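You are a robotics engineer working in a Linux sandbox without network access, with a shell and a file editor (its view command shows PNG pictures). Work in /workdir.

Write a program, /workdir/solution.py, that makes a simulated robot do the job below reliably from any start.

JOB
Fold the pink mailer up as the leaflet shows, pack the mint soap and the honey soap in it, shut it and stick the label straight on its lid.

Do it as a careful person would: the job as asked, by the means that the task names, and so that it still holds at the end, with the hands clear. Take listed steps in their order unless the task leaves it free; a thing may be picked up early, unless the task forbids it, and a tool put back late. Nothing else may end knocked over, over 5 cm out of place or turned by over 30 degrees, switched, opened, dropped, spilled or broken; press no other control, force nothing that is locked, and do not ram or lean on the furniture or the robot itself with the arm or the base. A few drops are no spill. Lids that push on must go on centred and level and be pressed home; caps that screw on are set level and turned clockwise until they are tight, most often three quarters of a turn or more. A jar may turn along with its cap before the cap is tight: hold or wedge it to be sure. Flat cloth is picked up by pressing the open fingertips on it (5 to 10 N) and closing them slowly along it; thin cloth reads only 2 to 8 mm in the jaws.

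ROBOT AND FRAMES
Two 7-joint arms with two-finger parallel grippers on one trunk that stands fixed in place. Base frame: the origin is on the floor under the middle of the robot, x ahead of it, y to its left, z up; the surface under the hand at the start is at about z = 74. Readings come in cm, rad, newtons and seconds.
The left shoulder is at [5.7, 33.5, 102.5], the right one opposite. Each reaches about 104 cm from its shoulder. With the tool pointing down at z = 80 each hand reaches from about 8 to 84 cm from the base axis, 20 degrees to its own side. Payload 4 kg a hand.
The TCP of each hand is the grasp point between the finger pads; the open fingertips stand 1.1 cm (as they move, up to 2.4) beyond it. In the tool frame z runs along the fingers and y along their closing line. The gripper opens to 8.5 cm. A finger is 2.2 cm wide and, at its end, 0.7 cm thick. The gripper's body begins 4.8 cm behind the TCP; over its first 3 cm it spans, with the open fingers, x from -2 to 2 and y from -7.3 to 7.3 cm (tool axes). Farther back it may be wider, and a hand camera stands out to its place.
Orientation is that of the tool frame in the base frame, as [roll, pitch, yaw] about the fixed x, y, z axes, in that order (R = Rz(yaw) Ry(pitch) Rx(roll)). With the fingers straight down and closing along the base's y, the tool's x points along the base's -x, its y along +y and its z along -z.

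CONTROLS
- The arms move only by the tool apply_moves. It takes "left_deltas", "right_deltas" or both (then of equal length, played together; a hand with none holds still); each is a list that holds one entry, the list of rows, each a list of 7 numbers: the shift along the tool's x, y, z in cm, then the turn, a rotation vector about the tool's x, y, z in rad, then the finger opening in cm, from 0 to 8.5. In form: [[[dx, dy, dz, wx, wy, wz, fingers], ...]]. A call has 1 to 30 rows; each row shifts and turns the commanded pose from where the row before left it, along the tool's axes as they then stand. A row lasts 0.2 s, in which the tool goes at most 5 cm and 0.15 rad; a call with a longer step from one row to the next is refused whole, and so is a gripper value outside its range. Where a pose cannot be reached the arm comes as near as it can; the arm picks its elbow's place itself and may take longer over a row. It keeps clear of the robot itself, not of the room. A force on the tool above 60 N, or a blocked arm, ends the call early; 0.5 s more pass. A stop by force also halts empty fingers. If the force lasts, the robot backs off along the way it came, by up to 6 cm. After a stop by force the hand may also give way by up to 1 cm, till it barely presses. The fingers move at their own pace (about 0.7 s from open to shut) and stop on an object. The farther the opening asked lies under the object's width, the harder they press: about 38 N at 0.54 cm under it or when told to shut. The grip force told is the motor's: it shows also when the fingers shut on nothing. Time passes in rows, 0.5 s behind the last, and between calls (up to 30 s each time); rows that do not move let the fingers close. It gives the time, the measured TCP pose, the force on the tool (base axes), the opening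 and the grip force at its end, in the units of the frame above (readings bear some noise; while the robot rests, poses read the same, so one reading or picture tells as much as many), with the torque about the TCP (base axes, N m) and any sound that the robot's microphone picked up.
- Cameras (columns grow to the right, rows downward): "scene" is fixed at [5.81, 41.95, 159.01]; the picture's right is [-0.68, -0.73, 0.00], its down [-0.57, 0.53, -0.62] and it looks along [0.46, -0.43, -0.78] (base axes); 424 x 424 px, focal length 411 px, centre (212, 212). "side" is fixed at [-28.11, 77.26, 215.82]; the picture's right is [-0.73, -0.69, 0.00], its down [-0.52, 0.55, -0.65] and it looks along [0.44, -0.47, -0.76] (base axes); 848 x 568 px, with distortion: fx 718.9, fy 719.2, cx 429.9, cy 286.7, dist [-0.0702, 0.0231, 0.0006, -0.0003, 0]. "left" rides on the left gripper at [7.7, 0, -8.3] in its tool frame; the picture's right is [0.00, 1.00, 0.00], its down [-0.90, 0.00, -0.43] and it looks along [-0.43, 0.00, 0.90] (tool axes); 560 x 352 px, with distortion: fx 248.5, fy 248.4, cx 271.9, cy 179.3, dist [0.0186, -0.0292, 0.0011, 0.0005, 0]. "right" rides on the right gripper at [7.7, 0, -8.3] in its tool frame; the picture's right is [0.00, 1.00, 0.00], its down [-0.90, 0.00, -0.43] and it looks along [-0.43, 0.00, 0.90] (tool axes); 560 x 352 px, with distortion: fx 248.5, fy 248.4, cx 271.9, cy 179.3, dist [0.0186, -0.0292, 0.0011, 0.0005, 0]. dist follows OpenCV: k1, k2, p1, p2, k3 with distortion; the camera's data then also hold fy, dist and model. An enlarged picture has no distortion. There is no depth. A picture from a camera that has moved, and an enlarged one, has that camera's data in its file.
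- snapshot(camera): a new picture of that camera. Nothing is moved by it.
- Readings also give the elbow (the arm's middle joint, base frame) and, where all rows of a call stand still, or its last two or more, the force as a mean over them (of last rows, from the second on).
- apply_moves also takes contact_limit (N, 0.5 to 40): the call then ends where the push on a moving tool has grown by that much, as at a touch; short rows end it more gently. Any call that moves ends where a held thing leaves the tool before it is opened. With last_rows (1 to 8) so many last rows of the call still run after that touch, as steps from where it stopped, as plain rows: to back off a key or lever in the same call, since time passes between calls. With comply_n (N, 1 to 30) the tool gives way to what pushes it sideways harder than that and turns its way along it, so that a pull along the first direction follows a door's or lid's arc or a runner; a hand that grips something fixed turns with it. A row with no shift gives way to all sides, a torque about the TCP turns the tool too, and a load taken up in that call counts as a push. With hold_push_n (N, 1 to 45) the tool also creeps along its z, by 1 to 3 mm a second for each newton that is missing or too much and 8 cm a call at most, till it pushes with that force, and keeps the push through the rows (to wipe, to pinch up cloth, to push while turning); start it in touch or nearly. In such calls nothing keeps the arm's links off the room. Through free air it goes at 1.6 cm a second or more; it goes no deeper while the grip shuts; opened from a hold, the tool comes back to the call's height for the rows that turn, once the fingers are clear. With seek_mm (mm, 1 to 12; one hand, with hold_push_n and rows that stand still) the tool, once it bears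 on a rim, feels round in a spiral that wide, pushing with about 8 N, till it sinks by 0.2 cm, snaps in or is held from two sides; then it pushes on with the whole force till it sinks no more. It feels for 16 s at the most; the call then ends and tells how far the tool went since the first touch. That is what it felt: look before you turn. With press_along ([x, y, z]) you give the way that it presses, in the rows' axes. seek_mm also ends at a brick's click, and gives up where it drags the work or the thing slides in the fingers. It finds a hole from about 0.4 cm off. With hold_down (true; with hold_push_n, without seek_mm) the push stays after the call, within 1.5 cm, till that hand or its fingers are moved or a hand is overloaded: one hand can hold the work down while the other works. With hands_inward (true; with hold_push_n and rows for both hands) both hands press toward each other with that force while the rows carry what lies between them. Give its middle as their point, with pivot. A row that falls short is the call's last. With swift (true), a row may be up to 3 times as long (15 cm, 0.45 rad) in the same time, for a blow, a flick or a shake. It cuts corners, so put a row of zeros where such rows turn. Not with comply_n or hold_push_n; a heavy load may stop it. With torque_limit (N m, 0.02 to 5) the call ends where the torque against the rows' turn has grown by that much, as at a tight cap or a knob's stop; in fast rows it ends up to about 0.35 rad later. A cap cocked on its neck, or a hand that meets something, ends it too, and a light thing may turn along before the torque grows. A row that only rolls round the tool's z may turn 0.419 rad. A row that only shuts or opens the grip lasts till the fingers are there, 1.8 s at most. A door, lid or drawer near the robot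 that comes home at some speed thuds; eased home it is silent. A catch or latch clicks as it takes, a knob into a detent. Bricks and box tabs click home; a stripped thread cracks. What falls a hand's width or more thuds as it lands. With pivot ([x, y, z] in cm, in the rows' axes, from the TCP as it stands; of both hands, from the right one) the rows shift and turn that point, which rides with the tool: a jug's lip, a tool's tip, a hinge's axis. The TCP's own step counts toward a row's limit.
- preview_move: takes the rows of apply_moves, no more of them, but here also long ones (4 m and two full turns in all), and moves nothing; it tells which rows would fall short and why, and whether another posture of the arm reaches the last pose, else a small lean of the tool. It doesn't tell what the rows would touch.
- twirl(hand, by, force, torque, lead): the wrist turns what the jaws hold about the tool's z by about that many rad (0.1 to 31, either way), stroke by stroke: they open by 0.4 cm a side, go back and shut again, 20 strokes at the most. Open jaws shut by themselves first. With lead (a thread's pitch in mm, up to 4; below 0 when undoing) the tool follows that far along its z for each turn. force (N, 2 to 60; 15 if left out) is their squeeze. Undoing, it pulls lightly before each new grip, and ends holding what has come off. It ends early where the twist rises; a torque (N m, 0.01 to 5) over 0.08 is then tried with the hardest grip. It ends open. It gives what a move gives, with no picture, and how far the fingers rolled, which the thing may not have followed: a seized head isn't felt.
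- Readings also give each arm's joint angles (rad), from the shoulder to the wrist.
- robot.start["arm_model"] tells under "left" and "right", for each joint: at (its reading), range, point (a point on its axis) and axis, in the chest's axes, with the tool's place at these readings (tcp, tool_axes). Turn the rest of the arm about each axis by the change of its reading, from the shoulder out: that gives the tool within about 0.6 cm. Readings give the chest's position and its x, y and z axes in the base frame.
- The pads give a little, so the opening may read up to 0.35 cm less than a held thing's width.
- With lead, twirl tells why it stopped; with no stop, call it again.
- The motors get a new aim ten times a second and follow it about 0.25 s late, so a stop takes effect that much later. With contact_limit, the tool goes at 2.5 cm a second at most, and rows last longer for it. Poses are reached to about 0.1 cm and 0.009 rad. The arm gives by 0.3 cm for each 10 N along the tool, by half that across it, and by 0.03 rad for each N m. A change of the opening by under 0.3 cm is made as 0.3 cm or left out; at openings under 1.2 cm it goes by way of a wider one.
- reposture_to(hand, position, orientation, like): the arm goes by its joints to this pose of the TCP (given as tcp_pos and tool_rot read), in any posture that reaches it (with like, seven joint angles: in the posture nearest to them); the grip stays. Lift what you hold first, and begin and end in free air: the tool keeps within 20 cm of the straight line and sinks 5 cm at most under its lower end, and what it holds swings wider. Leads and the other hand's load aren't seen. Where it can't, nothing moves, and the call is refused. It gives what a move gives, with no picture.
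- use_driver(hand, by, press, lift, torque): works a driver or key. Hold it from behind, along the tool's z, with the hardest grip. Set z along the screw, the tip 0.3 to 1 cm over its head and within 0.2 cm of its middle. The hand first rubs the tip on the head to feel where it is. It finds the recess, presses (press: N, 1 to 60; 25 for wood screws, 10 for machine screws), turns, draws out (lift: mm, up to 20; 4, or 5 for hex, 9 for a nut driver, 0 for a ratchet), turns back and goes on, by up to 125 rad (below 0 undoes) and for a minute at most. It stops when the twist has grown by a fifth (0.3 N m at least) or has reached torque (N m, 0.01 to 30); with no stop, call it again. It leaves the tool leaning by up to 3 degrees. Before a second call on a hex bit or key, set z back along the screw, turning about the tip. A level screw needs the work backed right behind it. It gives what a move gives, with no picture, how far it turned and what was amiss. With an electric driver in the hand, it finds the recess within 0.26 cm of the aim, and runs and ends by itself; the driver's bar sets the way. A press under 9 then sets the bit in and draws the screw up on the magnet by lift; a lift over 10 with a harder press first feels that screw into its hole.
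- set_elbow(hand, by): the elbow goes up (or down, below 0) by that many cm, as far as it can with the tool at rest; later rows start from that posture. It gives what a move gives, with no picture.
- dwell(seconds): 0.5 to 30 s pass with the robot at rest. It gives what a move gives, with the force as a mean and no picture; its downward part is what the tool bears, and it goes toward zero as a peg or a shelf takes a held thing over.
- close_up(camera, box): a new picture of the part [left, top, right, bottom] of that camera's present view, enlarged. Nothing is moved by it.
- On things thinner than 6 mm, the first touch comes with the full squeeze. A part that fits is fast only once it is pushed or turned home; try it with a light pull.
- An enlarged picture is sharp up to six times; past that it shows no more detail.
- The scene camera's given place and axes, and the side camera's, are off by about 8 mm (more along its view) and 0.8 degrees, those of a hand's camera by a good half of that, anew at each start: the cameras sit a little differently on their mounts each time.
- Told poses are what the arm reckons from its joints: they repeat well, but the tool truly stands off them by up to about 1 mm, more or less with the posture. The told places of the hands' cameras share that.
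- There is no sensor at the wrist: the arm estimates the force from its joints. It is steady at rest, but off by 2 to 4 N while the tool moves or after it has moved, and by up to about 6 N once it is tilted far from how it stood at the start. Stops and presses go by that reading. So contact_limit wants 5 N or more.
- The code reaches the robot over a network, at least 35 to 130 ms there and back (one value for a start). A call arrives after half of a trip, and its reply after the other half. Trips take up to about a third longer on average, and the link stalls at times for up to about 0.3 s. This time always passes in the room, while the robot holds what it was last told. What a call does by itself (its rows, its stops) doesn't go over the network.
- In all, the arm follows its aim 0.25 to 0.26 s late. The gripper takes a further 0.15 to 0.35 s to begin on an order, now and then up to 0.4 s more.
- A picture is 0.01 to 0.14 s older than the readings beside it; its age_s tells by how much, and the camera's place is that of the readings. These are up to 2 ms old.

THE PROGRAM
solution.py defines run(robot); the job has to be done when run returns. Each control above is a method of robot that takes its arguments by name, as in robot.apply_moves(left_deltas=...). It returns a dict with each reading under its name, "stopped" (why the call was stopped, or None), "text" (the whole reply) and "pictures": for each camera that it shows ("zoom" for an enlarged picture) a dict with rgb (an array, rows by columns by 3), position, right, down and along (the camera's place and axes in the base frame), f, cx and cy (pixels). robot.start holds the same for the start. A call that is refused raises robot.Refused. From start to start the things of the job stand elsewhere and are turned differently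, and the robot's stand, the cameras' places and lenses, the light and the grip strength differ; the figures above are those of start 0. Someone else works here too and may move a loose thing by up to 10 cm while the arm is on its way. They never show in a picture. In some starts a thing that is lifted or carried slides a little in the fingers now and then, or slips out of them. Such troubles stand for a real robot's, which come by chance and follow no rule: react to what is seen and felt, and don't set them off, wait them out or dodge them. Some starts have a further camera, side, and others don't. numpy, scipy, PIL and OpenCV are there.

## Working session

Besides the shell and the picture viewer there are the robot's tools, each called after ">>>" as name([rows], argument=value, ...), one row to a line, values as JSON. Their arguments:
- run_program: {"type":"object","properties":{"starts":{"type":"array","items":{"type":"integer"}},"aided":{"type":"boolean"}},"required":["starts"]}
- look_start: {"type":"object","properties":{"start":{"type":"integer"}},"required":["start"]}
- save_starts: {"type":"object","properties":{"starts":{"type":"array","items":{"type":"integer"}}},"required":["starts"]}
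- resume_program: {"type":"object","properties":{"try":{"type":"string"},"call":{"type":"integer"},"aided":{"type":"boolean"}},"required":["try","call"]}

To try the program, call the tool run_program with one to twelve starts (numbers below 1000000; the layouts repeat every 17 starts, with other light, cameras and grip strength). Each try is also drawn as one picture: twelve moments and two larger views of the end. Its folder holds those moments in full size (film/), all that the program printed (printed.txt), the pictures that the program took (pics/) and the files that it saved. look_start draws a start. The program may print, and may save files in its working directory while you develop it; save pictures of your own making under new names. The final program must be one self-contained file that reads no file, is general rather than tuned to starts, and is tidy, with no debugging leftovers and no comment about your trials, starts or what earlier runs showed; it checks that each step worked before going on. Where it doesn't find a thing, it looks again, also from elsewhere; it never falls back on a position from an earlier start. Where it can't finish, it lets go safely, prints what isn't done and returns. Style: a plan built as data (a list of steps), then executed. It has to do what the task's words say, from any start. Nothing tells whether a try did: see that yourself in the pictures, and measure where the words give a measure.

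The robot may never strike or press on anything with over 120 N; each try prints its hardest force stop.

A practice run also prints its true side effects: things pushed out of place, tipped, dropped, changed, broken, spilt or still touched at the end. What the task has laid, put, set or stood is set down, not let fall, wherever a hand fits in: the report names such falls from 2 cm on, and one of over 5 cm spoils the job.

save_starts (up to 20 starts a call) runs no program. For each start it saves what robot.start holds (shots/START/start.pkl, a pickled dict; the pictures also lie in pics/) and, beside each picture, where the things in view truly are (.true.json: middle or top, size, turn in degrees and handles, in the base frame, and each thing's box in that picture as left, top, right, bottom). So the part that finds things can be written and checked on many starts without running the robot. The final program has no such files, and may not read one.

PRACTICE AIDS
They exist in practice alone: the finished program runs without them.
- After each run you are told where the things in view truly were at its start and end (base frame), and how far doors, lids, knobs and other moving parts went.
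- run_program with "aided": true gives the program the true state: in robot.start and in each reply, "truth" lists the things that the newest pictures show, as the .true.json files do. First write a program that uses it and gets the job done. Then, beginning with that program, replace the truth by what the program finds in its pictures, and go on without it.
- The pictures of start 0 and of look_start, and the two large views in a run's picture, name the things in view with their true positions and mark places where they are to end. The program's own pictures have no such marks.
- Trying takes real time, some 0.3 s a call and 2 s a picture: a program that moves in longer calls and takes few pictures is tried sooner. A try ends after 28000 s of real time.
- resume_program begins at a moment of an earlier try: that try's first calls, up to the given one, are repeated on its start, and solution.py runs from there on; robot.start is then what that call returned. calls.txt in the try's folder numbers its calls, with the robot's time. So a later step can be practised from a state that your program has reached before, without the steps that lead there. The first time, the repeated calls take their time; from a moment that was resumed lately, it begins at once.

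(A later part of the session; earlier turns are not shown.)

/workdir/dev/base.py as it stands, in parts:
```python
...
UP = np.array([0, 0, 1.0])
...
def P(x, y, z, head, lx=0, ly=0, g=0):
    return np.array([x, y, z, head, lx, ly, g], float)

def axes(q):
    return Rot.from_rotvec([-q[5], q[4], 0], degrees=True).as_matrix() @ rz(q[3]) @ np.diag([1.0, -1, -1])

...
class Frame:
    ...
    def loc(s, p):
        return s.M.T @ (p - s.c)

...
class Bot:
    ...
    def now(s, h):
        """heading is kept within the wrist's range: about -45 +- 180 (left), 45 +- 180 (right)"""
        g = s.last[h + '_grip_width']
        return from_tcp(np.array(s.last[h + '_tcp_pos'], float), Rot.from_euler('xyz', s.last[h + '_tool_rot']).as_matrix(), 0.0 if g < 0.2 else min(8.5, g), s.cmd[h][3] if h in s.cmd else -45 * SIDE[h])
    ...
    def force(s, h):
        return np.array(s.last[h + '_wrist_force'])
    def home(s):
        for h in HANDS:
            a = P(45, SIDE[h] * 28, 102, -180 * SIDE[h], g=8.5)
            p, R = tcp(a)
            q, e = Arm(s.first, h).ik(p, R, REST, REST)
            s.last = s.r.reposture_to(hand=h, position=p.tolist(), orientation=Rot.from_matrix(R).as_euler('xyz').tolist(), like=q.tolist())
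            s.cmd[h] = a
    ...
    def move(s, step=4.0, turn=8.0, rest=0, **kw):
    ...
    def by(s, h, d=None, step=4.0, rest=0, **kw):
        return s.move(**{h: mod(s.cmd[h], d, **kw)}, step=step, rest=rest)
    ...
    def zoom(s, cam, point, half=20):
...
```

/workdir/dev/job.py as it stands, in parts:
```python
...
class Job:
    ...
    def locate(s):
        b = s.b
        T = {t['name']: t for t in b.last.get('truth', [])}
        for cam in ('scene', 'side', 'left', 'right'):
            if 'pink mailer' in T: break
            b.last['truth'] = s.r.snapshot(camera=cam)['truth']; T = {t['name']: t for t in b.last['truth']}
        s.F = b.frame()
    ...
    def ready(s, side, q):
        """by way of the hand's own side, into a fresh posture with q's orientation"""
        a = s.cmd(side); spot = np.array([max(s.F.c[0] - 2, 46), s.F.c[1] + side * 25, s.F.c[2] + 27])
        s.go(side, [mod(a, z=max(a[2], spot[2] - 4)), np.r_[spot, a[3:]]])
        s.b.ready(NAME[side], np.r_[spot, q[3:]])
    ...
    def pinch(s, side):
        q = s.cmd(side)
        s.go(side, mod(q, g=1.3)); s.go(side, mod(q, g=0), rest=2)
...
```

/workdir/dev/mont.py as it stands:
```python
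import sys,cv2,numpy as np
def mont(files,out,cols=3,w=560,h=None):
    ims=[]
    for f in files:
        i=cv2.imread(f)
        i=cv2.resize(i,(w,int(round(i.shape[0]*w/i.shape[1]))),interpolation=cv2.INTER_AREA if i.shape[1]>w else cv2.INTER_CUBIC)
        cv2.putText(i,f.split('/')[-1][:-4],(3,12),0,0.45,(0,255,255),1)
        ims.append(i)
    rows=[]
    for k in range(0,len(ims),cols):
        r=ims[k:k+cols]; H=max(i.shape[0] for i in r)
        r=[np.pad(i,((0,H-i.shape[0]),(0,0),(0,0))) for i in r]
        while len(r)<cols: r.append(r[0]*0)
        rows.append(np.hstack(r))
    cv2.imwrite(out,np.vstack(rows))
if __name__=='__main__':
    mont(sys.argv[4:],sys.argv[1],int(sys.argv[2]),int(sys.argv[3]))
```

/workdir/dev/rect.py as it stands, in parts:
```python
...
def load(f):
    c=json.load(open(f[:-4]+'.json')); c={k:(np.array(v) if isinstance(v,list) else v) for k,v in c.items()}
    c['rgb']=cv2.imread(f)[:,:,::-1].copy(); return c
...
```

>>> resume_program(try="034_start1", call=261, aided=true)

```text
start 1: the program crashed; ended at 577 s after 7 calls; force stops 0; side effects: none; picture: runs/035_start1/film.png
truly, at the start (base frame, cm): pink mailer middle [44.2, 3.5, 74.1], turned -73.0 degrees; mint soap middle [58.9, 30.0, 75.0], turned 132.0 degrees; pink mailer inside top [44.6, 3.6, 74.2], turned -73.0 degrees; honey soap middle [47.2, 33.5, 75.0], turned 43.0 degrees; label middle [59.0, -26.0, 81.5], turned -76.0 degrees; pink mailer right wall top middle [48.6, -10.8, 74.1], turned to -0.0 degrees (shut 90.0, open 0.0); pink mailer right inner wall middle [49.5, -13.6, 74.1], turned to -0.0 degrees (shut 90.0, open 0.0); pink mailer right back ear middle [54.6, -4.7, 74.1], turned to 0.0 degrees (shut 90.0, open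 0.0); pink mailer right outer wall middle [47.7, -7.9, 74.1], turned to -0.0 degrees (shut 90.0, open 0.0); pink mailer right lid wing middle [62.0, -1.8, 74.1], turned to 0.0 degrees (shut 90.0, open 0.0); pink mailer right front ear middle [40.3, -9.2, 74.1], turned to -0.0 degrees (shut 90.0, open 0.0); label stand middle [62.3, -25.1, 77.7], turned -76.0 degrees; pink mailer left lid wing middle [55.8, 17.9, 74.1], turned to 0.0 degrees (shut 90.0, open 0.0); pink mailer left back ear middle [48.1, 16.2, 74.1], turned to 0.0 degrees (shut 90.0, open 0.0); pink mailer left inner wall middle [38.9, 20.6, 74.1], turned to -0.0 degrees (shut 90.0, open 0.0); pink mailer back wall middle [51.6, 5.8, 74.1], turned to -0.0 degrees (shut 90.0, open 0.0)
truly, at the end (base frame, cm): pink mailer middle [46.8, 2.6, 74.1], turned -86.0 degrees; mint soap middle [47.1, 0.9, 75.2], turned 4.0 degrees; pink mailer inside top [47.2, 2.6, 74.2], turned -86.0 degrees; honey soap middle [46.7, 7.6, 75.2], turned 0.0 degrees; label middle [59.0, -25.9, 81.5], turned -76.0 degrees; pink mailer left wall top middle [46.2, 11.4, 79.7], turned to 88.7 degrees (shut 90.0, open 0.0); pink mailer left outer wall middle [46.2, 11.7, 76.9], turned to 89.5 degrees (shut 90.0, open 0.0); pink mailer left lid wing middle [46.2, 10.9, 77.4], turned to 88.9 degrees (shut 90.0, open 0.0); pink mailer left inner wall middle [46.2, 11.2, 77.0], turned to 90.5 degrees (shut 90.0, open 0.0); label stand middle [62.4, -25.1, 77.7], turned -76.0 degrees; pink mailer lid middle [46.8, 2.6, 79.5], turned to 91.1 degrees (shut 90.0, open 0.0); pink mailer back wall middle [51.6, 2.9, 76.9], turned to 91.4 degrees (shut 90.0, open 0.0); pink mailer tuck flap middle [42.1, 2.2, 76.8], turned to 88.4 degrees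 (shut 90.0, open 0.0); pink mailer front wall middle [41.9, 2.2, 76.9], turned to 89.1 degrees (shut 90.0, open 0.0); pink mailer right wall top middle [47.5, -6.3, 79.7], turned to 88.1 degrees (shut 90.0, open 0.0); pink mailer right lid wing middle [47.4, -5.7, 77.4], turned to 89.0 degrees (shut 90.0, open 0.0)
truly, parts that move: pink mailer right wall top turns from 90 (shut) to 0 (open) degrees: -0 at the start, -0 to 88.1 on the way, 88.1 at the end; pink mailer right inner wall turns from 90 (shut) to 0 (open) degrees: -0 at the start, -0 to 91.1 on the way, 91.1 at the end; pink mailer right back ear turns from 90 (shut) to 0 (open) degrees: 0 at the start, 0 to 0 on the way, 0 at the end; pink mailer right outer wall turns from 90 (shut) to 0 (open) degrees: -0 at the start, -0 to 89.5 on the way, 89.5 at the end; pink mailer right lid wing turns from 90 (shut) to 0 (open) degrees: 0 at the start, 0 to 168.2 on the way, 89 at the end; pink mailer right front ear turns from 90 (shut) to 0 (open) degrees: -0 at the start, -0 to 89.4 on the way, 89.4 at the end; pink mailer left lid wing turns from 90 (shut) to 0 (open) degrees: 0 at the start, -1.3 to 162 on the way, 88.9 at the end; pink mailer left back ear turns from 90 (shut) to 0 (open) degrees: 0 at the start, 0 to 89.4 on the way, 89.4 at the end
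   pic | bw 91 lbe 89 lfe 89 liw 90 llwg 89 low 90 lwt 89 l 91 rwt 88 tf 88 box [0.  0.  0.1] 0/0
   pic | bw 91 fw 89 lbe 89 lfe 89 liw 90 llwg 89 low 90 lwt 89 l 91 tf 88 box [0.  0.  0.1] 0/0
t577.3 r [ 11.51 -43.14  10.49] e [-0.11 -0.    0.02] F [1.5 0.1 0.9] g 8.51 oF [ 2. -4. -0.] right hand out of reach, approached as far as the arm can: row 5 (row 5: joint 6 at its end (1 is at the shoulder); short by 0.2 cm and 0.07 rad) | bw 91 fw 89 lbe 89 lfe 89 liw 90 llwg 89 low 90 lwt 89 l 91 tf 88 box [0.  0.  0.1] 0/0
Traceback (most recent call last):
  File "solution.py", line 11, in run
    b.move(right=[L(-1, -14, 3, 90, 0, -70, 8.5), L(-1, -14, 3, 20, 0, -80, 8.5), L(-5, -12, -1.5, 0, 0, -85, 8.5)], rest=2); b.zoom('right', L.pt(1, 0, -1), 9)
    ~~~~~~^^^^^^^^^^^^^^^^^^^^^^^^^^^^^^^^^^^^^^^^^^^^^^^^^^^^^^^^^^^^^^^^^^^^^^^^^^^^^^^^^^^^^^^^^^^^^^^^^^^^^^^^^^^^^^^^^^
  File "/workdir/dev/base.py", line 176, in move
    raise RuntimeError(s.last['text'][-600:] if short else s.last['stopped'])
RuntimeError: _pos: [61.53, -40.63, 84.82]
right_tool_rot: [-2.337, -1.117, 0.946]
right_wrist_force: [1.5, 0.2, 0.9]
right_moment: [-0.26, 0.23, 0.1]
right_grip_width: 8.51
right_gripper_force: 0.0
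right_joint angles: [-0.637, 1.66, -1.229, 0.295, 0.159, 2.053, 1.627]
right_elbow: [39.1, -58.7, 99.29]
right hand out of reach, approached as far as the arm can: row 5 (row 5: joint 6 at its end (1 is at the shoulder); short by 0.2 cm and 0.07 rad)
right joints allow a turn about the tool's z of: [4.712, -1.396]
chest position: [-0.0, 0.0, 102.49]
chest axes: [[1.0, 0.0, 0.0], [0.0, 1.0, 0.0], [0.0, 0.0, 1.0]]
```

```bash
cd /workdir && python dev/mont.py pics/m.png 2 640 runs/035_start1/pics/*zoom.png
```

```text
(no output)
```

View /workdir/pics/m.png

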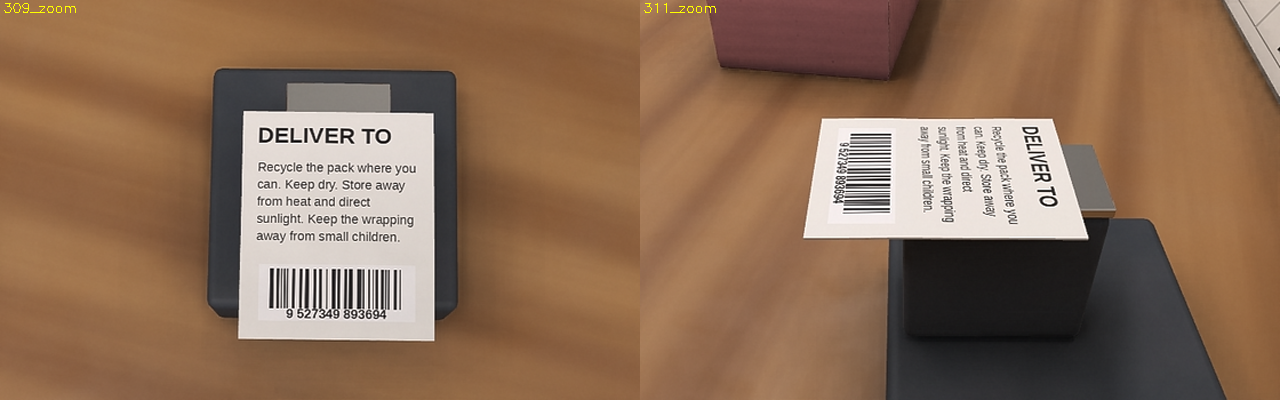

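```bash
cd /workdir && cat dev/rect.py | head -30; python - <<'E'
import json,numpy as np,sys
sys.path.insert(0,'dev')
from base import *
L=Frame(59.0,-25.95,81.5,14)
def ray(f,u,v):
    c=json.load(open(f)); k=560/640
    d=np.array(c['along'])+np.array(c['right'])*(u*k-c['cx'])/c['f']+np.array(c['down'])*(v*k-c['cy'])/c['f']
    return np.array(c['position']),d
def hit(f,u,v,z):
    p,d=ray(f,u,v); return L.loc(p+d*(z-p[2])/d[2])
f='runs/035_start1/pics/309_zoom.json'
for n,u,v,z in (('lab',243,111,81.55),('lab',434,113,81.55),('lab',434,340,81.55),('lab',239,338,81.55),('post',287,83,81.5),('post',390,84,81.5),('base',214,70,75.5),('base',457,72,75.5),('base',208,302,75.5),('base',458,304,75.5)): print(n,hit(f,u,v,z))
f='runs/035_start1/pics/311_zoom.json'
for n,u,v,z in (('lab',822,118,81.55),('lab',1055,120,81.55),('lab',1088,238,81.55),('lab',804,237,81.55),('post',1092,145,81.5),('post',1115,210,81.5),('foot',905,338,75.5),('foot',1078,341,75.5),('base',1153,220,75.5),('base',888,300,75.5)): print(n,hit(f,u-640,v,z))
E
python - <<'E'
import cv2,numpy as np,glob
ims=[]
for s in (0,1,2,4,5,7,9,12):
    f=glob.glob('/workdir/shots/%d/**/*scene.png'%s,recursive=True)[0]
    im=cv2.imread(f); ims.append(cv2.resize(im,(320,320),interpolation=cv2.INTER_AREA))
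cv2.imwrite('/workdir/pics/m.png',np.vstack([np.hstack(ims[:4]),np.hstack(ims[4:])]))
E
```

```text
import json,cv2,numpy as np,glob,sys
def load(f):
    c=json.load(open(f[:-4]+'.json')); c={k:(np.array(v) if isinstance(v,list) else v) for k,v in c.items()}
    c['rgb']=cv2.imread(f)[:,:,::-1].copy(); return c
def project(c,P):
    d=P-c['position']; z=d@c['along']; x=d@c['right']/z; y=d@c['down']/z
    if 'dist' in c:
        k1,k2,p1,p2,k3=c['dist']; r=x*x+y*y; k=1+k1*r+k2*r*r
        x,y=x*k+2*p1*x*y+p2*(r+2*x*x), y*k+p1*(r+2*y*y)+2*p2*x*y
    return np.stack([c['cx']+c['f']*x, c['cy']+c.get('fy',c['f'])*y],-1)
lab [3.36 2.4  0.05]
lab [ 3.3  -3.36  0.05]
lab [-3.6  -3.26  0.05]
lab [-3.55  2.43  0.05]
post [4.27 1.08 0.  ]
post [ 4.25 -2.05  0.  ]
base [ 8.72  4.51 -6.  ]
base [ 8.64 -5.67 -6.  ]
base [-1.14  4.59 -6.  ]
base [-1.21 -5.54 -6.  ]
lab [-3.14  2.84  0.05]
lab [3.82 2.73 0.05]
lab [ 3.7  -2.89  0.05]
lab [-3.16 -2.86  0.05]
post [4.67 1.41 0.  ]
post [ 4.63 -1.69  0.  ]
foot [-0.61 -0.5  -6.  ]
foot [ 5.04 -0.64 -6.  ]
base [ 9.2   5.87 -6.  ]
base [-1.18  1.31 -6.  ]
```

View /workdir/pics/m.png

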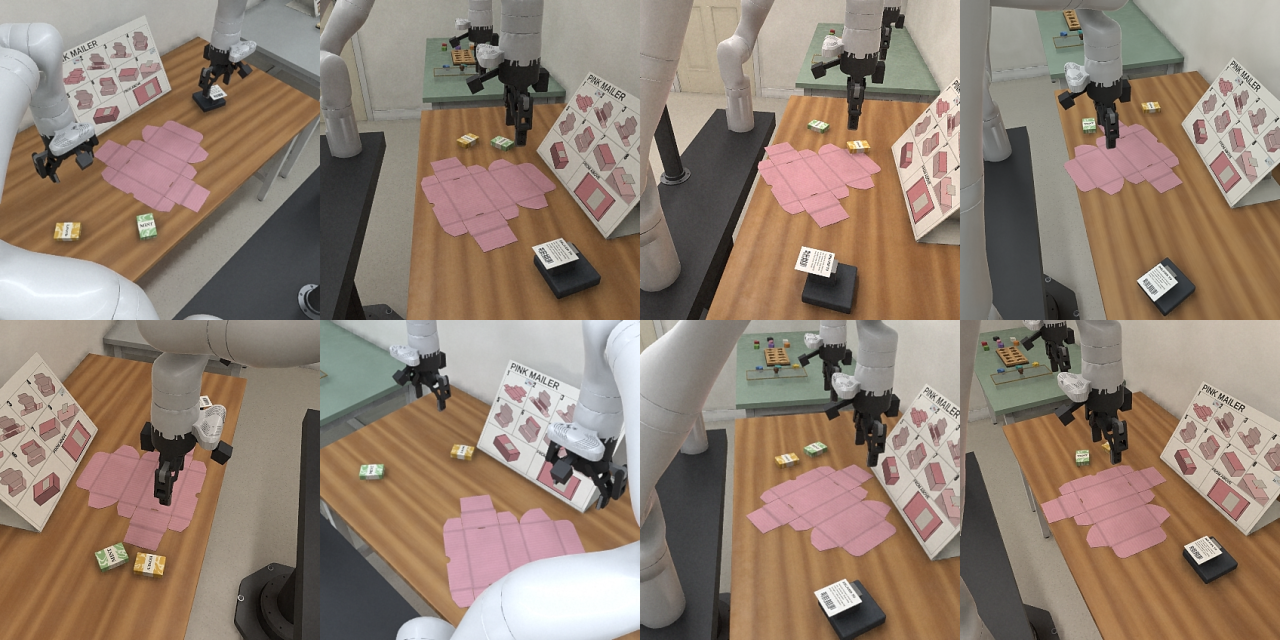

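```bash
cd /workdir && cat > solution.py <<'E'
import sys; sys.path.insert(0,'/workdir/dev')
from job import *
def run(robot):
    b = Bot(robot); b.home()
    T = {}
    for c in ('scene', 'side'):
        for t in robot.snapshot(camera=c)['truth']: T[t['name']] = t
    print(list(T))
    l = [t for n, t in T.items() if 'leaflet' in n]; print(l)
    b.ready('right', P(52, -12, 104, 0, -35, 0, 8.5)); robot.snapshot(camera='right')
E
```

```text
(no output)
```

>>> run_program(starts=[2,5,9,12], aided=true)

```text
start 2: the program ran to its end; ended at 32 s after 6 calls; force stops 0; side effects: none; picture: runs/036_start2/film.png
truly, at the start (base frame, cm): pink mailer middle [32.6, 4.7, 74.1], turned -57.0 degrees; mint soap middle [35.2, 35.6, 75.0], turned -26.0 degrees; pink mailer inside top [32.9, 4.9, 74.2], turned -57.0 degrees; honey soap middle [50.1, 22.9, 75.2], turned 15.0 degrees; label middle [40.1, -30.9, 81.5], turned -98.0 degrees; pink mailer right wall top middle [40.8, -7.8, 74.1], turned to -0.0 degrees (shut 90.0, open 0.0); pink mailer right inner wall middle [42.4, -10.3, 74.1], turned to -0.0 degrees (shut 90.0, open 0.0); pink mailer right back ear middle [44.9, -0.4, 74.1], turned to -0.0 degrees (shut 90.0, open 0.0); pink mailer right outer wall middle [39.1, -5.3, 74.1], turned to -0.0 degrees (shut 90.0, open 0.0); pink mailer right lid wing middle [51.1, 4.5, 74.1], turned to -0.0 degrees (shut 90.0, open 0.0); pink mailer right front ear middle [32.3, -8.6, 74.1], turned to -0.0 degrees (shut 90.0, open 0.0); pink mailer back wall middle [39.1, 8.9, 74.1], turned to 0.0 degrees (shut 90.0, open 0.0); pink mailer lid middle [45.4, 13.1, 74.1], turned to 0.0 degrees (shut 90.0, open 0.0); mailer leaflet middle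 [72.1, 5.0, 87.3], turned -87.0 degrees; pink mailer front wall middle [26.2, 0.5, 74.1], turned to -0.0 degrees (shut 90.0, open 0.0); label stand middle [43.6, -31.3, 77.7], turned -98.0 degrees
truly, at the end (base frame, cm): pink mailer middle [32.6, 4.7, 74.1], turned -57.0 degrees; mint soap middle [35.2, 35.6, 75.0], turned -26.0 degrees; pink mailer inside top [32.9, 4.9, 74.2], turned -57.0 degrees; honey soap middle [50.1, 22.9, 75.2], turned 15.0 degrees; label middle [40.1, -30.9, 81.5], turned -98.0 degrees; pink mailer left lid wing middle [39.9, 21.8, 74.1], turned to 0.0 degrees (shut 90.0, open 0.0); pink mailer tuck flap middle [51.5, 17.0, 74.1], turned to -0.0 degrees (shut 90.0, open 0.0); pink mailer right inner wall middle [42.4, -10.3, 74.1], turned to -0.0 degrees (shut 90.0, open 0.0); pink mailer lid middle [45.4, 13.1, 74.1], turned to 0.0 degrees (shut 90.0, open 0.0); pink mailer right wall top middle [40.8, -7.8, 74.1], turned to -0.0 degrees (shut 90.0, open 0.0); pink mailer left back ear middle [32.9, 18.0, 74.1], turned to 0.0 degrees (shut 90.0, open 0.0); pink mailer right back ear middle [44.9, -0.4, 74.1], turned to -0.0 degrees (shut 90.0, open 0.0); pink mailer right outer wall middle [39.1, -5.3, 74.1], turned to -0.0 degrees (shut 90.0, open 0.0); mailer leaflet middle [72.1, 5.0, 87.3], turned -87.0 degrees; pink mailer right lid wing middle [51.1, 4.5, 74.1], turned to -0.0 degrees (shut 90.0, open 0.0); pink mailer back wall middle [39.1, 8.9, 74.1], turned to 0.0 degrees (shut 90.0, open 0.0)
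truly, parts that move: pink mailer right wall top turns from 90 (shut) to 0 (open) degrees: -0 at the start, -0 to -0 on the way, -0 at the end; pink mailer right inner wall turns from 90 (shut) to 0 (open) degrees: -0 at the start, -0 to -0 on the way, -0 at the end; pink mailer right back ear turns from 90 (shut) to 0 (open) degrees: -0 at the start, -0 to -0 on the way, -0 at the end; pink mailer right outer wall turns from 90 (shut) to 0 (open) degrees: -0 at the start, -0 to -0 on the way, -0 at the end; pink mailer right lid wing turns from 90 (shut) to 0 (open) degrees: -0 at the start, -0 to -0 on the way, -0 at the end; pink mailer right front ear turns from 90 (shut) to 0 (open) degrees: -0 at the start, -0 to -0 on the way, -0 at the end; pink mailer back wall turns from 90 (shut) to 0 (open) degrees: 0 at the start, 0 to 0 on the way, 0 at the end; pink mailer lid turns from 90 (shut) to 0 (open) degrees: 0 at the start, 0 to 0 on the way, 0 at the end
['pink mailer', 'mint soap', 'pink mailer inside', 'honey soap', 'label', 'label stand', 'pink mailer left lid wing', 'pink mailer tuck flap', 'pink mailer lid', 'pink mailer left back ear', 'pink mailer right inner wall', 'pink mailer back wall', 'pink mailer right wall top', 'pink mailer left outer wall', 'pink mailer left wall top', 'pink mailer right front ear']
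[]

start 5: the program ran to its end; ended at 17 s after 6 calls; force stops 0; side effects: none; picture: runs/036_start5/film.png
truly, at the start (base frame, cm): pink mailer middle [55.7, 4.8, 74.1], turned -91.0 degrees; mint soap middle [61.2, 30.6, 75.0], turned -138.0 degrees; pink mailer inside top [56.1, 4.8, 74.2], turned -91.0 degrees; honey soap middle [51.7, 29.9, 75.0], turned 7.0 degrees; label middle [53.1, -28.4, 81.5], turned -60.0 degrees; pink mailer right wall top middle [55.4, -10.1, 74.1], turned to -0.0 degrees (shut 90.0, open 0.0); pink mailer right inner wall middle [55.4, -13.1, 74.1], turned to -0.0 degrees (shut 90.0, open 0.0); pink mailer right outer wall middle [55.5, -7.1, 74.1], turned to -0.0 degrees (shut 90.0, open 0.0); pink mailer right front ear middle [48.0, -6.0, 74.1], turned to -0.0 degrees (shut 90.0, open 0.0); pink mailer right back ear middle [63.0, -6.3, 74.1], turned to 0.0 degrees (shut 90.0, open 0.0); label stand middle [56.1, -26.6, 77.7], turned -60.0 degrees; pink mailer left inner wall middle [56.0, 22.7, 74.1], turned to -0.0 degrees (shut 90.0, open 0.0); pink mailer left front ear middle [48.3, 15.9, 74.1], turned to -0.0 degrees (shut 90.0, open 0.0); pink mailer left wall top middle [55.9, 19.7, 74.1], turned to -0.0 degrees (shut 90.0, open 0.0); pink mailer left outer wall middle [55.9, 16.7, 74.1], turned to -0.0 degrees (shut 90.0, open 0.0); pink mailer front wall middle [48.0, 4.9, 74.1], turned to 0.0 degrees (shut 90.0, open 0.0)
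truly, at the end (base frame, cm): pink mailer middle [55.7, 4.8, 74.1], turned -91.0 degrees; mint soap middle [61.2, 30.6, 75.0], turned -138.0 degrees; pink mailer inside top [56.1, 4.8, 74.2], turned -91.0 degrees; honey soap middle [51.7, 29.9, 75.0], turned 7.0 degrees; label middle [53.1, -28.4, 81.5], turned -60.0 degrees; pink mailer right inner wall middle [55.4, -13.1, 74.1], turned to -0.0 degrees (shut 90.0, open 0.0); pink mailer right wall top middle [55.4, -10.1, 74.1], turned to -0.0 degrees (shut 90.0, open 0.0); pink mailer right outer wall middle [55.5, -7.1, 74.1], turned to -0.0 degrees (shut 90.0, open 0.0); pink mailer left inner wall middle [56.0, 22.7, 74.1], turned to -0.0 degrees (shut 90.0, open 0.0); pink mailer right front ear middle [48.0, -6.0, 74.1], turned to -0.0 degrees (shut 90.0, open 0.0); pink mailer left front ear middle [48.3, 15.9, 74.1], turned to -0.0 degrees (shut 90.0, open 0.0); pink mailer left wall top middle [55.9, 19.7, 74.1], turned to -0.0 degrees (shut 90.0, open 0.0); label stand middle [56.1, -26.6, 77.7], turned -60.0 degrees; pink mailer left outer wall middle [55.9, 16.7, 74.1], turned to -0.0 degrees (shut 90.0, open 0.0); pink mailer right back ear middle [63.0, -6.3, 74.1], turned to 0.0 degrees (shut 90.0, open 0.0); pink mailer front wall middle [48.0, 4.9, 74.1], turned to 0.0 degrees (shut 90.0, open 0.0)
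truly, parts that move: pink mailer right wall top turns from 90 (shut) to 0 (open) degrees: -0 at the start, -0 to -0 on the way, -0 at the end; pink mailer right inner wall turns from 90 (shut) to 0 (open) degrees: -0 at the start, -0 to -0 on the way, -0 at the end; pink mailer right outer wall turns from 90 (shut) to 0 (open) degrees: -0 at the start, -0 to -0 on the way, -0 at the end; pink mailer right front ear turns from 90 (shut) to 0 (open) degrees: -0 at the start, -0 to -0 on the way, -0 at the end; pink mailer right back ear turns from 90 (shut) to 0 (open) degrees: 0 at the start, 0 to 0 on the way, 0 at the end; pink mailer left inner wall turns from 90 (shut) to 0 (open) degrees: -0 at the start, -0 to -0 on the way, -0 at the end; pink mailer left front ear turns from 90 (shut) to 0 (open) degrees: -0 at the start, -0 to -0 on the way, -0 at the end; pink mailer left wall top turns from 90 (shut) to 0 (open) degrees: -0 at the start, -0 to -0 on the way, -0 at the end
['pink mailer', 'mint soap', 'pink mailer inside', 'honey soap', 'label', 'label stand', 'pink mailer left inner wall', 'pink mailer left front ear', 'pink mailer left wall top', 'pink mailer left outer wall', 'pink mailer right inner wall', 'pink mailer right wall top', 'pink mailer left back ear', 'pink mailer right front ear', 'pink mailer front wall', 'pink mailer right outer wall']
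[]

start 9: the program ran to its end; ended at 16 s after 6 calls; force stops 0; side effects: none; picture: runs/036_start9/film.png
truly, at the start (base frame, cm): pink mailer middle [43.5, -0.4, 74.1], turned -150.0 degrees; mint soap middle [48.1, 23.7, 75.0], turned -151.0 degrees; pink mailer inside top [43.7, -0.7, 74.2], turned -150.0 degrees; honey soap middle [37.5, 18.0, 75.0], turned 16.0 degrees; label middle [40.9, -40.8, 81.5], turned -72.0 degrees; pink mailer lid middle [51.1, -13.7, 74.1], turned to -0.0 degrees (shut 90.0, open 0.0); pink mailer left front ear middle [49.3, 11.6, 74.1], turned to -0.0 degrees (shut 90.0, open 0.0); pink mailer tuck flap middle [54.7, -20.0, 74.1], turned to -0.0 degrees (shut 90.0, open 0.0); pink mailer right lid wing middle [42.1, -18.8, 74.1], turned to 0.0 degrees (shut 90.0, open 0.0); pink mailer back wall middle [47.3, -7.1, 74.1], turned to -0.0 degrees (shut 90.0, open 0.0); pink mailer left wall top middle [56.5, 7.0, 74.1], turned to -0.0 degrees (shut 90.0, open 0.0); pink mailer left inner wall middle [59.1, 8.5, 74.1], turned to -0.0 degrees (shut 90.0, open 0.0); pink mailer left outer wall middle [53.9, 5.5, 74.1], turned to -0.0 degrees (shut 90.0, open 0.0); pink mailer left lid wing middle [60.1, -8.6, 74.1], turned to 0.0 degrees (shut 90.0, open 0.0); pink mailer right back ear middle [37.7, -12.3, 74.1], turned to 0.0 degrees (shut 90.0, open 0.0); pink mailer front wall middle [39.7, 6.3, 74.1], turned to 0.0 degrees (shut 90.0, open 0.0)
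truly, at the end (base frame, cm): pink mailer middle [43.5, -0.4, 74.1], turned -150.0 degrees; mint soap middle [48.1, 23.7, 75.0], turned -151.0 degrees; pink mailer inside top [43.7, -0.7, 74.2], turned -150.0 degrees; honey soap middle [37.5, 18.0, 75.0], turned 16.0 degrees; label middle [40.9, -40.8, 81.5], turned -72.0 degrees; pink mailer lid middle [51.1, -13.7, 74.1], turned to -0.0 degrees (shut 90.0, open 0.0); pink mailer back wall middle [47.3, -7.1, 74.1], turned to -0.0 degrees (shut 90.0, open 0.0); pink mailer tuck flap middle [54.7, -20.0, 74.1], turned to -0.0 degrees (shut 90.0, open 0.0); mailer leaflet middle [74.6, -7.7, 87.3], turned -87.0 degrees; pink mailer left lid wing middle [60.1, -8.6, 74.1], turned to 0.0 degrees (shut 90.0, open 0.0); pink mailer right lid wing middle [42.1, -18.8, 74.1], turned to 0.0 degrees (shut 90.0, open 0.0); pink mailer left back ear middle [56.8, -1.5, 74.1], turned to 0.0 degrees (shut 90.0, open 0.0); pink mailer left front ear middle [49.3, 11.6, 74.1], turned to -0.0 degrees (shut 90.0, open 0.0); pink mailer right back ear middle [37.7, -12.3, 74.1], turned to 0.0 degrees (shut 90.0, open 0.0); pink mailer left outer wall middle [53.9, 5.5, 74.1], turned to -0.0 degrees (shut 90.0, open 0.0); pink mailer right outer wall middle [33.2, -6.2, 74.1], turned to -0.0 degrees (shut 90.0, open 0.0)
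truly, parts that move: pink mailer lid turns from 90 (shut) to 0 (open) degrees: -0 at the start, -0 to -0 on the way, -0 at the end; pink mailer left front ear turns from 90 (shut) to 0 (open) degrees: -0 at the start, -0 to -0 on the way, -0 at the end; pink mailer tuck flap turns from 90 (shut) to 0 (open) degrees: -0 at the start, -0 to -0 on the way, -0 at the end; pink mailer right lid wing turns from 90 (shut) to 0 (open) degrees: 0 at the start, 0 to 0 on the way, 0 at the end; pink mailer back wall turns from 90 (shut) to 0 (open) degrees: -0 at the start, -0 to -0 on the way, -0 at the end; pink mailer left wall top turns from 90 (shut) to 0 (open) degrees: -0 at the start, -0 to -0 on the way, -0 at the end; pink mailer left inner wall turns from 90 (shut) to 0 (open) degrees: -0 at the start, -0 to -0 on the way, -0 at the end; pink mailer left outer wall turns from 90 (shut) to 0 (open) degrees: -0 at the start, -0 to -0 on the way, -0 at the end
['pink mailer', 'mint soap', 'pink mailer inside', 'honey soap', 'label', 'label stand', 'pink mailer right lid wing', 'pink mailer tuck flap', 'pink mailer lid', 'pink mailer left front ear', 'pink mailer right back ear', 'pink mailer back wall', 'pink mailer front wall', 'pink mailer left wall top', 'pink mailer left inner wall', 'pink mailer left outer wall']
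[]

start 12: the program ran to its end; ended at 16 s after 6 calls; force stops 0; side effects: none; picture: runs/036_start12/film.png
truly, at the start (base frame, cm): pink mailer middle [50.7, 1.3, 74.1], turned 178.0 degrees; mint soap middle [51.0, 21.1, 75.0], turned -113.0 degrees; pink mailer inside top [50.7, 0.9, 74.2], turned 178.0 degrees; honey soap middle [63.9, 22.3, 75.0], turned -167.0 degrees; label middle [58.9, -34.9, 81.5], turned -92.0 degrees; pink mailer right lid wing middle [39.9, -13.7, 74.1], turned to 0.0 degrees (shut 90.0, open 0.0); pink mailer lid middle [50.2, -14.0, 74.1], turned to -0.0 degrees (shut 90.0, open 0.0); pink mailer tuck flap middle [50.0, -21.2, 74.1], turned to -0.0 degrees (shut 90.0, open 0.0); pink mailer right back ear middle [39.5, -5.9, 74.1], turned to 0.0 degrees (shut 90.0, open 0.0); pink mailer back wall middle [50.4, -6.4, 74.1], turned to -0.0 degrees (shut 90.0, open 0.0); pink mailer left lid wing middle [60.5, -14.4, 74.1], turned to 0.0 degrees (shut 90.0, open 0.0); pink mailer right outer wall middle [38.8, 1.7, 74.1], turned to -0.0 degrees (shut 90.0, open 0.0); pink mailer front wall middle [50.9, 9.0, 74.1], turned to 0.0 degrees (shut 90.0, open 0.0); pink mailer right wall top middle [35.7, 1.8, 74.1], turned to -0.0 degrees (shut 90.0, open 0.0); pink mailer right front ear middle [39.9, 9.2, 74.1], turned to -0.0 degrees (shut 90.0, open 0.0); pink mailer left back ear middle [61.4, -6.5, 74.1], turned to 0.0 degrees (shut 90.0, open 0.0)
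truly, at the end (base frame, cm): pink mailer middle [50.7, 1.3, 74.1], turned 178.0 degrees; mint soap middle [51.0, 21.1, 75.0], turned -113.0 degrees; pink mailer inside top [50.7, 0.9, 74.2], turned 178.0 degrees; honey soap middle [63.9, 22.3, 75.0], turned -167.0 degrees; label middle [58.9, -34.9, 81.5], turned -92.0 degrees; pink mailer lid middle [50.2, -14.0, 74.1], turned to -0.0 degrees (shut 90.0, open 0.0); pink mailer back wall middle [50.4, -6.4, 74.1], turned to -0.0 degrees (shut 90.0, open 0.0); pink mailer tuck flap middle [50.0, -21.2, 74.1], turned to -0.0 degrees (shut 90.0, open 0.0); pink mailer left lid wing middle [60.5, -14.4, 74.1], turned to 0.0 degrees (shut 90.0, open 0.0); pink mailer left back ear middle [61.4, -6.5, 74.1], turned to 0.0 degrees (shut 90.0, open 0.0); pink mailer right lid wing middle [39.9, -13.7, 74.1], turned to 0.0 degrees (shut 90.0, open 0.0); pink mailer right back ear middle [39.5, -5.9, 74.1], turned to 0.0 degrees (shut 90.0, open 0.0); pink mailer right front ear middle [39.9, 9.2, 74.1], turned to -0.0 degrees (shut 90.0, open 0.0); pink mailer left outer wall middle [62.6, 0.9, 74.1], turned to -0.0 degrees (shut 90.0, open 0.0); pink mailer front wall middle [50.9, 9.0, 74.1], turned to 0.0 degrees (shut 90.0, open 0.0); pink mailer right outer wall middle [38.8, 1.7, 74.1], turned to -0.0 degrees (shut 90.0, open 0.0)
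truly, parts that move: pink mailer right lid wing turns from 90 (shut) to 0 (open) degrees: 0 at the start, 0 to 0 on the way, 0 at the end; pink mailer lid turns from 90 (shut) to 0 (open) degrees: -0 at the start, -0 to -0 on the way, -0 at the end; pink mailer tuck flap turns from 90 (shut) to 0 (open) degrees: -0 at the start, -0 to -0 on the way, -0 at the end; pink mailer right back ear turns from 90 (shut) to 0 (open) degrees: 0 at the start, 0 to 0 on the way, 0 at the end; pink mailer back wall turns from 90 (shut) to 0 (open) degrees: -0 at the start, -0 to -0 on the way, -0 at the end; pink mailer left lid wing turns from 90 (shut) to 0 (open) degrees: 0 at the start, 0 to 0 on the way, 0 at the end; pink mailer right outer wall turns from 90 (shut) to 0 (open) degrees: -0 at the start, -0 to -0 on the way, -0 at the end; pink mailer front wall turns from 90 (shut) to 0 (open) degrees: 0 at the start, 0 to 0 on the way, 0 at the end
['pink mailer', 'mint soap', 'pink mailer inside', 'honey soap', 'label', 'pink mailer tuck flap', 'label stand', 'pink mailer lid', 'pink mailer right lid wing', 'pink mailer right front ear', 'pink mailer front wall', 'pink mailer left lid wing', 'pink mailer back wall', 'pink mailer right back ear', 'pink mailer left front ear', 'pink mailer left back ear']
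[]
```

```bash
cd /workdir && python dev/mont.py pics/m.png 2 640 $(for s in 2 5 9 12; do ls runs/036_start$s/pics/*right.png | tail -1; done)
```

```text
(no output)
```

View /workdir/pics/m.png

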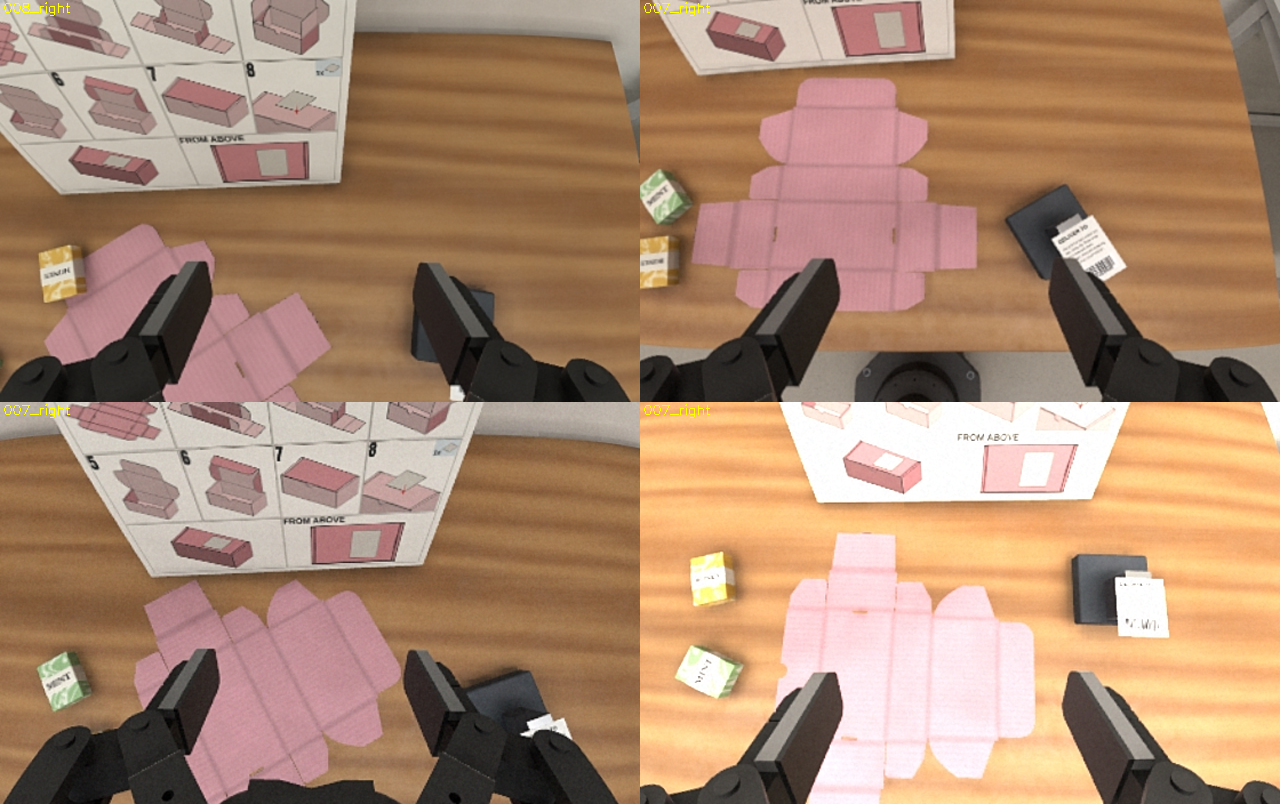

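```bash
cd /workdir
cat > solution.py <<'E'
import sys; sys.path.insert(0,'/workdir/dev')
from job import *
def run(robot):
    j = s = Job(robot); b = j.b
    j.locate()
    def lab(tag):
        r = robot.snapshot(camera='scene')
        for t in r['truth']:
            if t['name'].startswith('label'): print('   ', tag, t['name'], t['centre'], t['yaw'], t['tilt'], t['size'], t['foot_top_z'])
        print('   F', b.force('right'), b.last['right_grip_width'], b.sounds); b.sounds = []
        b.zoom('right', b.now('right')[:3] + axes(b.now('right'))[:, 2] * 2, 7)
        return {t['name']: t for t in r['truth']}['label']
    t = {t['name']: t for t in robot.snapshot(camera='scene')['truth']}['label']
    L = Frame(*t['centre'], t['yaw'] + 90)
    b.by('right', [0, -20, 6])
    b.ready('right', L(-5, 0, 10, 90, -85, 0, 2.2))
    b.move(right=[L(-5, 0, 0.1, 90, -88, 0, 2.2)], rest=2)
    b.move(right=[L(-2.0, 0, 0.05, 90, -88, 0, 2.2)], step=1); lab('open')
    j.pinch(-1); lab('shut')
    b.by('right', UP * 0.5, step=0.25); lab('up.5')
    b.by('right', UP * 1, step=0.25); lab('up1.5')
    b.by('right', UP * 2, step=0.5); lab('up3.5')
    b.by('right', UP * 4, step=1); lab('up7.5')
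E
```

```text
(no output)
```

>>> resume_program(try="034_start1", call=261, aided=true)

```text
start 1: the program crashed; ended at 566 s after 4 calls; force stops 0; side effects: none; picture: runs/037_start1/film.png
truly, at the start (base frame, cm): pink mailer middle [44.2, 3.5, 74.1], turned -73.0 degrees; mint soap middle [58.9, 30.0, 75.0], turned 132.0 degrees; pink mailer inside top [44.6, 3.6, 74.2], turned -73.0 degrees; honey soap middle [47.2, 33.5, 75.0], turned 43.0 degrees; label middle [59.0, -26.0, 81.5], turned -76.0 degrees; pink mailer right wall top middle [48.6, -10.8, 74.1], turned to -0.0 degrees (shut 90.0, open 0.0); pink mailer right inner wall middle [49.5, -13.6, 74.1], turned to -0.0 degrees (shut 90.0, open 0.0); pink mailer right back ear middle [54.6, -4.7, 74.1], turned to 0.0 degrees (shut 90.0, open 0.0); pink mailer right outer wall middle [47.7, -7.9, 74.1], turned to -0.0 degrees (shut 90.0, open 0.0); pink mailer right lid wing middle [62.0, -1.8, 74.1], turned to 0.0 degrees (shut 90.0, open 0.0); pink mailer right front ear middle [40.3, -9.2, 74.1], turned to -0.0 degrees (shut 90.0, open 0.0); label stand middle [62.3, -25.1, 77.7], turned -76.0 degrees; pink mailer left lid wing middle [55.8, 17.9, 74.1], turned to 0.0 degrees (shut 90.0, open 0.0); pink mailer left back ear middle [48.1, 16.2, 74.1], turned to 0.0 degrees (shut 90.0, open 0.0); pink mailer left inner wall middle [38.9, 20.6, 74.1], turned to -0.0 degrees (shut 90.0, open 0.0); pink mailer back wall middle [51.6, 5.8, 74.1], turned to -0.0 degrees (shut 90.0, open 0.0)
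truly, at the end (base frame, cm): label middle [59.0, -25.9, 81.5], turned -76.0 degrees; pink mailer lid middle [46.8, 2.6, 79.5], turned to 91.1 degrees (shut 90.0, open 0.0); pink mailer left wall top middle [46.2, 11.4, 79.7], turned to 88.7 degrees (shut 90.0, open 0.0); pink mailer front wall middle [41.9, 2.2, 76.9], turned to 89.1 degrees (shut 90.0, open 0.0); pink mailer tuck flap middle [42.1, 2.2, 76.8], turned to 88.4 degrees (shut 90.0, open 0.0); pink mailer left lid wing middle [46.2, 10.9, 77.4], turned to 88.9 degrees (shut 90.0, open 0.0); pink mailer left inner wall middle [46.2, 11.2, 77.0], turned to 90.5 degrees (shut 90.0, open 0.0); pink mailer left outer wall middle [46.2, 11.7, 76.9], turned to 89.5 degrees (shut 90.0, open 0.0); pink mailer back wall middle [51.6, 2.9, 76.9], turned to 91.4 degrees (shut 90.0, open 0.0); pink mailer right wall top middle [47.5, -6.3, 79.7], turned to 88.1 degrees (shut 90.0, open 0.0); pink mailer right inner wall middle [47.4, -6.0, 77.0], turned to 91.2 degrees (shut 90.0, open 0.0); pink mailer right outer wall middle [47.5, -6.5, 76.9], turned to 89.5 degrees (shut 90.0, open 0.0); mailer leaflet middle [81.8, 4.9, 87.3], turned -83.0 degrees; label stand middle [62.4, -25.1, 77.7], turned -76.0 degrees
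truly, parts that move: pink mailer right wall top turns from 90 (shut) to 0 (open) degrees: -0 at the start, -0 to 88.1 on the way, 88.1 at the end; pink mailer right inner wall turns from 90 (shut) to 0 (open) degrees: -0 at the start, -0 to 91.2 on the way, 91.2 at the end; pink mailer right back ear turns from 90 (shut) to 0 (open) degrees: 0 at the start, 0 to 0 on the way, 0 at the end; pink mailer right outer wall turns from 90 (shut) to 0 (open) degrees: -0 at the start, -0 to 89.5 on the way, 89.5 at the end; pink mailer right lid wing turns from 90 (shut) to 0 (open) degrees: 0 at the start, 0 to 0 on the way, 0 at the end; pink mailer right front ear turns from 90 (shut) to 0 (open) degrees: -0 at the start, -0 to -0 on the way, -0 at the end; pink mailer left lid wing turns from 90 (shut) to 0 (open) degrees: 0 at the start, 0 to 88.9 on the way, 88.9 at the end; pink mailer left back ear turns from 90 (shut) to 0 (open) degrees: 0 at the start, 0 to 0 on the way, 0 at the end
Traceback (most recent call last):
  File "solution.py", line 5, in run
    j.locate()
    ~~~~~~~~^^
  File "/workdir/dev/job.py", line 22, in locate
    s.F = b.frame()
          ~~~~~~~^^
  File "/workdir/dev/base.py", line 192, in frame
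    t = {t['name']: t for t in s.last['truth']}['pink mailer']
        ~~~~~~~~~~~~~~~~~~~~~~~~~~~~~~~~~~~~~~~^^^^^^^^^^^^^^^
KeyError: 'pink mailer'
```

```bash
cd /workdir && sed -i 's/^    j.locate()/    s.F = b.F = Frame(46.8, 2.6, 74, 4)/' solution.py
```

```text
(no output)
```

>>> resume_program(try="034_start1", call=261, aided=true)

```text
start 1: the program crashed; ended at 568 s after 3 calls; force stops 0; side effects: none; picture: runs/038_start1/film.png
truly, at the start (base frame, cm): pink mailer middle [44.2, 3.5, 74.1], turned -73.0 degrees; mint soap middle [58.9, 30.0, 75.0], turned 132.0 degrees; pink mailer inside top [44.6, 3.6, 74.2], turned -73.0 degrees; honey soap middle [47.2, 33.5, 75.0], turned 43.0 degrees; label middle [59.0, -26.0, 81.5], turned -76.0 degrees; pink mailer right wall top middle [48.6, -10.8, 74.1], turned to -0.0 degrees (shut 90.0, open 0.0); pink mailer right inner wall middle [49.5, -13.6, 74.1], turned to -0.0 degrees (shut 90.0, open 0.0); pink mailer right back ear middle [54.6, -4.7, 74.1], turned to 0.0 degrees (shut 90.0, open 0.0); pink mailer right outer wall middle [47.7, -7.9, 74.1], turned to -0.0 degrees (shut 90.0, open 0.0); pink mailer right lid wing middle [62.0, -1.8, 74.1], turned to 0.0 degrees (shut 90.0, open 0.0); pink mailer right front ear middle [40.3, -9.2, 74.1], turned to -0.0 degrees (shut 90.0, open 0.0); label stand middle [62.3, -25.1, 77.7], turned -76.0 degrees; pink mailer left lid wing middle [55.8, 17.9, 74.1], turned to 0.0 degrees (shut 90.0, open 0.0); pink mailer left back ear middle [48.1, 16.2, 74.1], turned to 0.0 degrees (shut 90.0, open 0.0); pink mailer left inner wall middle [38.9, 20.6, 74.1], turned to -0.0 degrees (shut 90.0, open 0.0); pink mailer back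 wall middle [51.6, 5.8, 74.1], turned to -0.0 degrees (shut 90.0, open 0.0)
truly, at the end (base frame, cm): pink mailer inside top [47.2, 2.6, 74.2], turned -86.0 degrees; label middle [59.0, -25.9, 81.5], turned -76.0 degrees; pink mailer left wall top middle [46.2, 11.4, 79.7], turned to 88.7 degrees (shut 90.0, open 0.0); pink mailer left outer wall middle [46.2, 11.7, 76.9], turned to 89.5 degrees (shut 90.0, open 0.0); pink mailer left lid wing middle [46.2, 10.9, 77.4], turned to 88.9 degrees (shut 90.0, open 0.0); pink mailer left inner wall middle [46.2, 11.2, 77.0], turned to 90.5 degrees (shut 90.0, open 0.0); pink mailer right wall top middle [47.5, -6.3, 79.7], turned to 88.1 degrees (shut 90.0, open 0.0); pink mailer right lid wing middle [47.4, -5.7, 77.4], turned to 89.0 degrees (shut 90.0, open 0.0); pink mailer right outer wall middle [47.5, -6.5, 76.9], turned to 89.5 degrees (shut 90.0, open 0.0); pink mailer right inner wall middle [47.4, -6.0, 77.0], turned to 91.2 degrees (shut 90.0, open 0.0); pink mailer lid middle [46.8, 2.6, 79.5], turned to 91.1 degrees (shut 90.0, open 0.0); pink mailer back wall middle [51.6, 2.9, 76.9], turned to 91.4 degrees (shut 90.0, open 0.0); pink mailer tuck flap middle [42.1, 2.2, 76.8], turned to 88.4 degrees (shut 90.0, open 0.0); pink mailer front wall middle [41.9, 2.2, 76.9], turned to 89.1 degrees (shut 90.0, open 0.0); label stand middle [62.4, -25.1, 77.7], turned -76.0 degrees; mailer leaflet middle [81.8, 4.9, 87.3], turned -83.0 degrees
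truly, parts that move: pink mailer right wall top turns from 90 (shut) to 0 (open) degrees: -0 at the start, -0 to 88.1 on the way, 88.1 at the end; pink mailer right inner wall turns from 90 (shut) to 0 (open) degrees: -0 at the start, -0 to 91.2 on the way, 91.2 at the end; pink mailer right back ear turns from 90 (shut) to 0 (open) degrees: 0 at the start, 0 to 0 on the way, 0 at the end; pink mailer right outer wall turns from 90 (shut) to 0 (open) degrees: -0 at the start, -0 to 89.5 on the way, 89.5 at the end; pink mailer right lid wing turns from 90 (shut) to 0 (open) degrees: 0 at the start, 0 to 89 on the way, 89 at the end; pink mailer right front ear turns from 90 (shut) to 0 (open) degrees: -0 at the start, -0 to -0 on the way, -0 at the end; pink mailer left lid wing turns from 90 (shut) to 0 (open) degrees: 0 at the start, 0 to 88.9 on the way, 88.9 at the end; pink mailer left back ear turns from 90 (shut) to 0 (open) degrees: 0 at the start, 0 to 0 on the way, 0 at the end
Traceback (most recent call last):
  File "solution.py", line 16, in run
    b.ready('right', L(-5, 0, 10, 90, -85, 0, 2.2))
    ~~~~~~~^^^^^^^^^^^^^^^^^^^^^^^^^^^^^^^^^^^^^^^^
  File "/workdir/dev/base.py", line 124, in ready
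    s.last = s.r.reposture_to(hand=h, position=p.tolist(), orientation=Rot.from_matrix(R).as_euler('xyz').tolist(), like=q.tolist())
             ~~~~~~~~~~~~~~~~^^^^^^^^^^^^^^^^^^^^^^^^^^^^^^^^^^^^^^^^^^^^^^^^^^^^^^^^^^^^^^^^^^^^^^^^^^^^^^^^^^^^^^^^^^^^^^^^^^^^^^^
Refused: it found no way there; nothing moved
```

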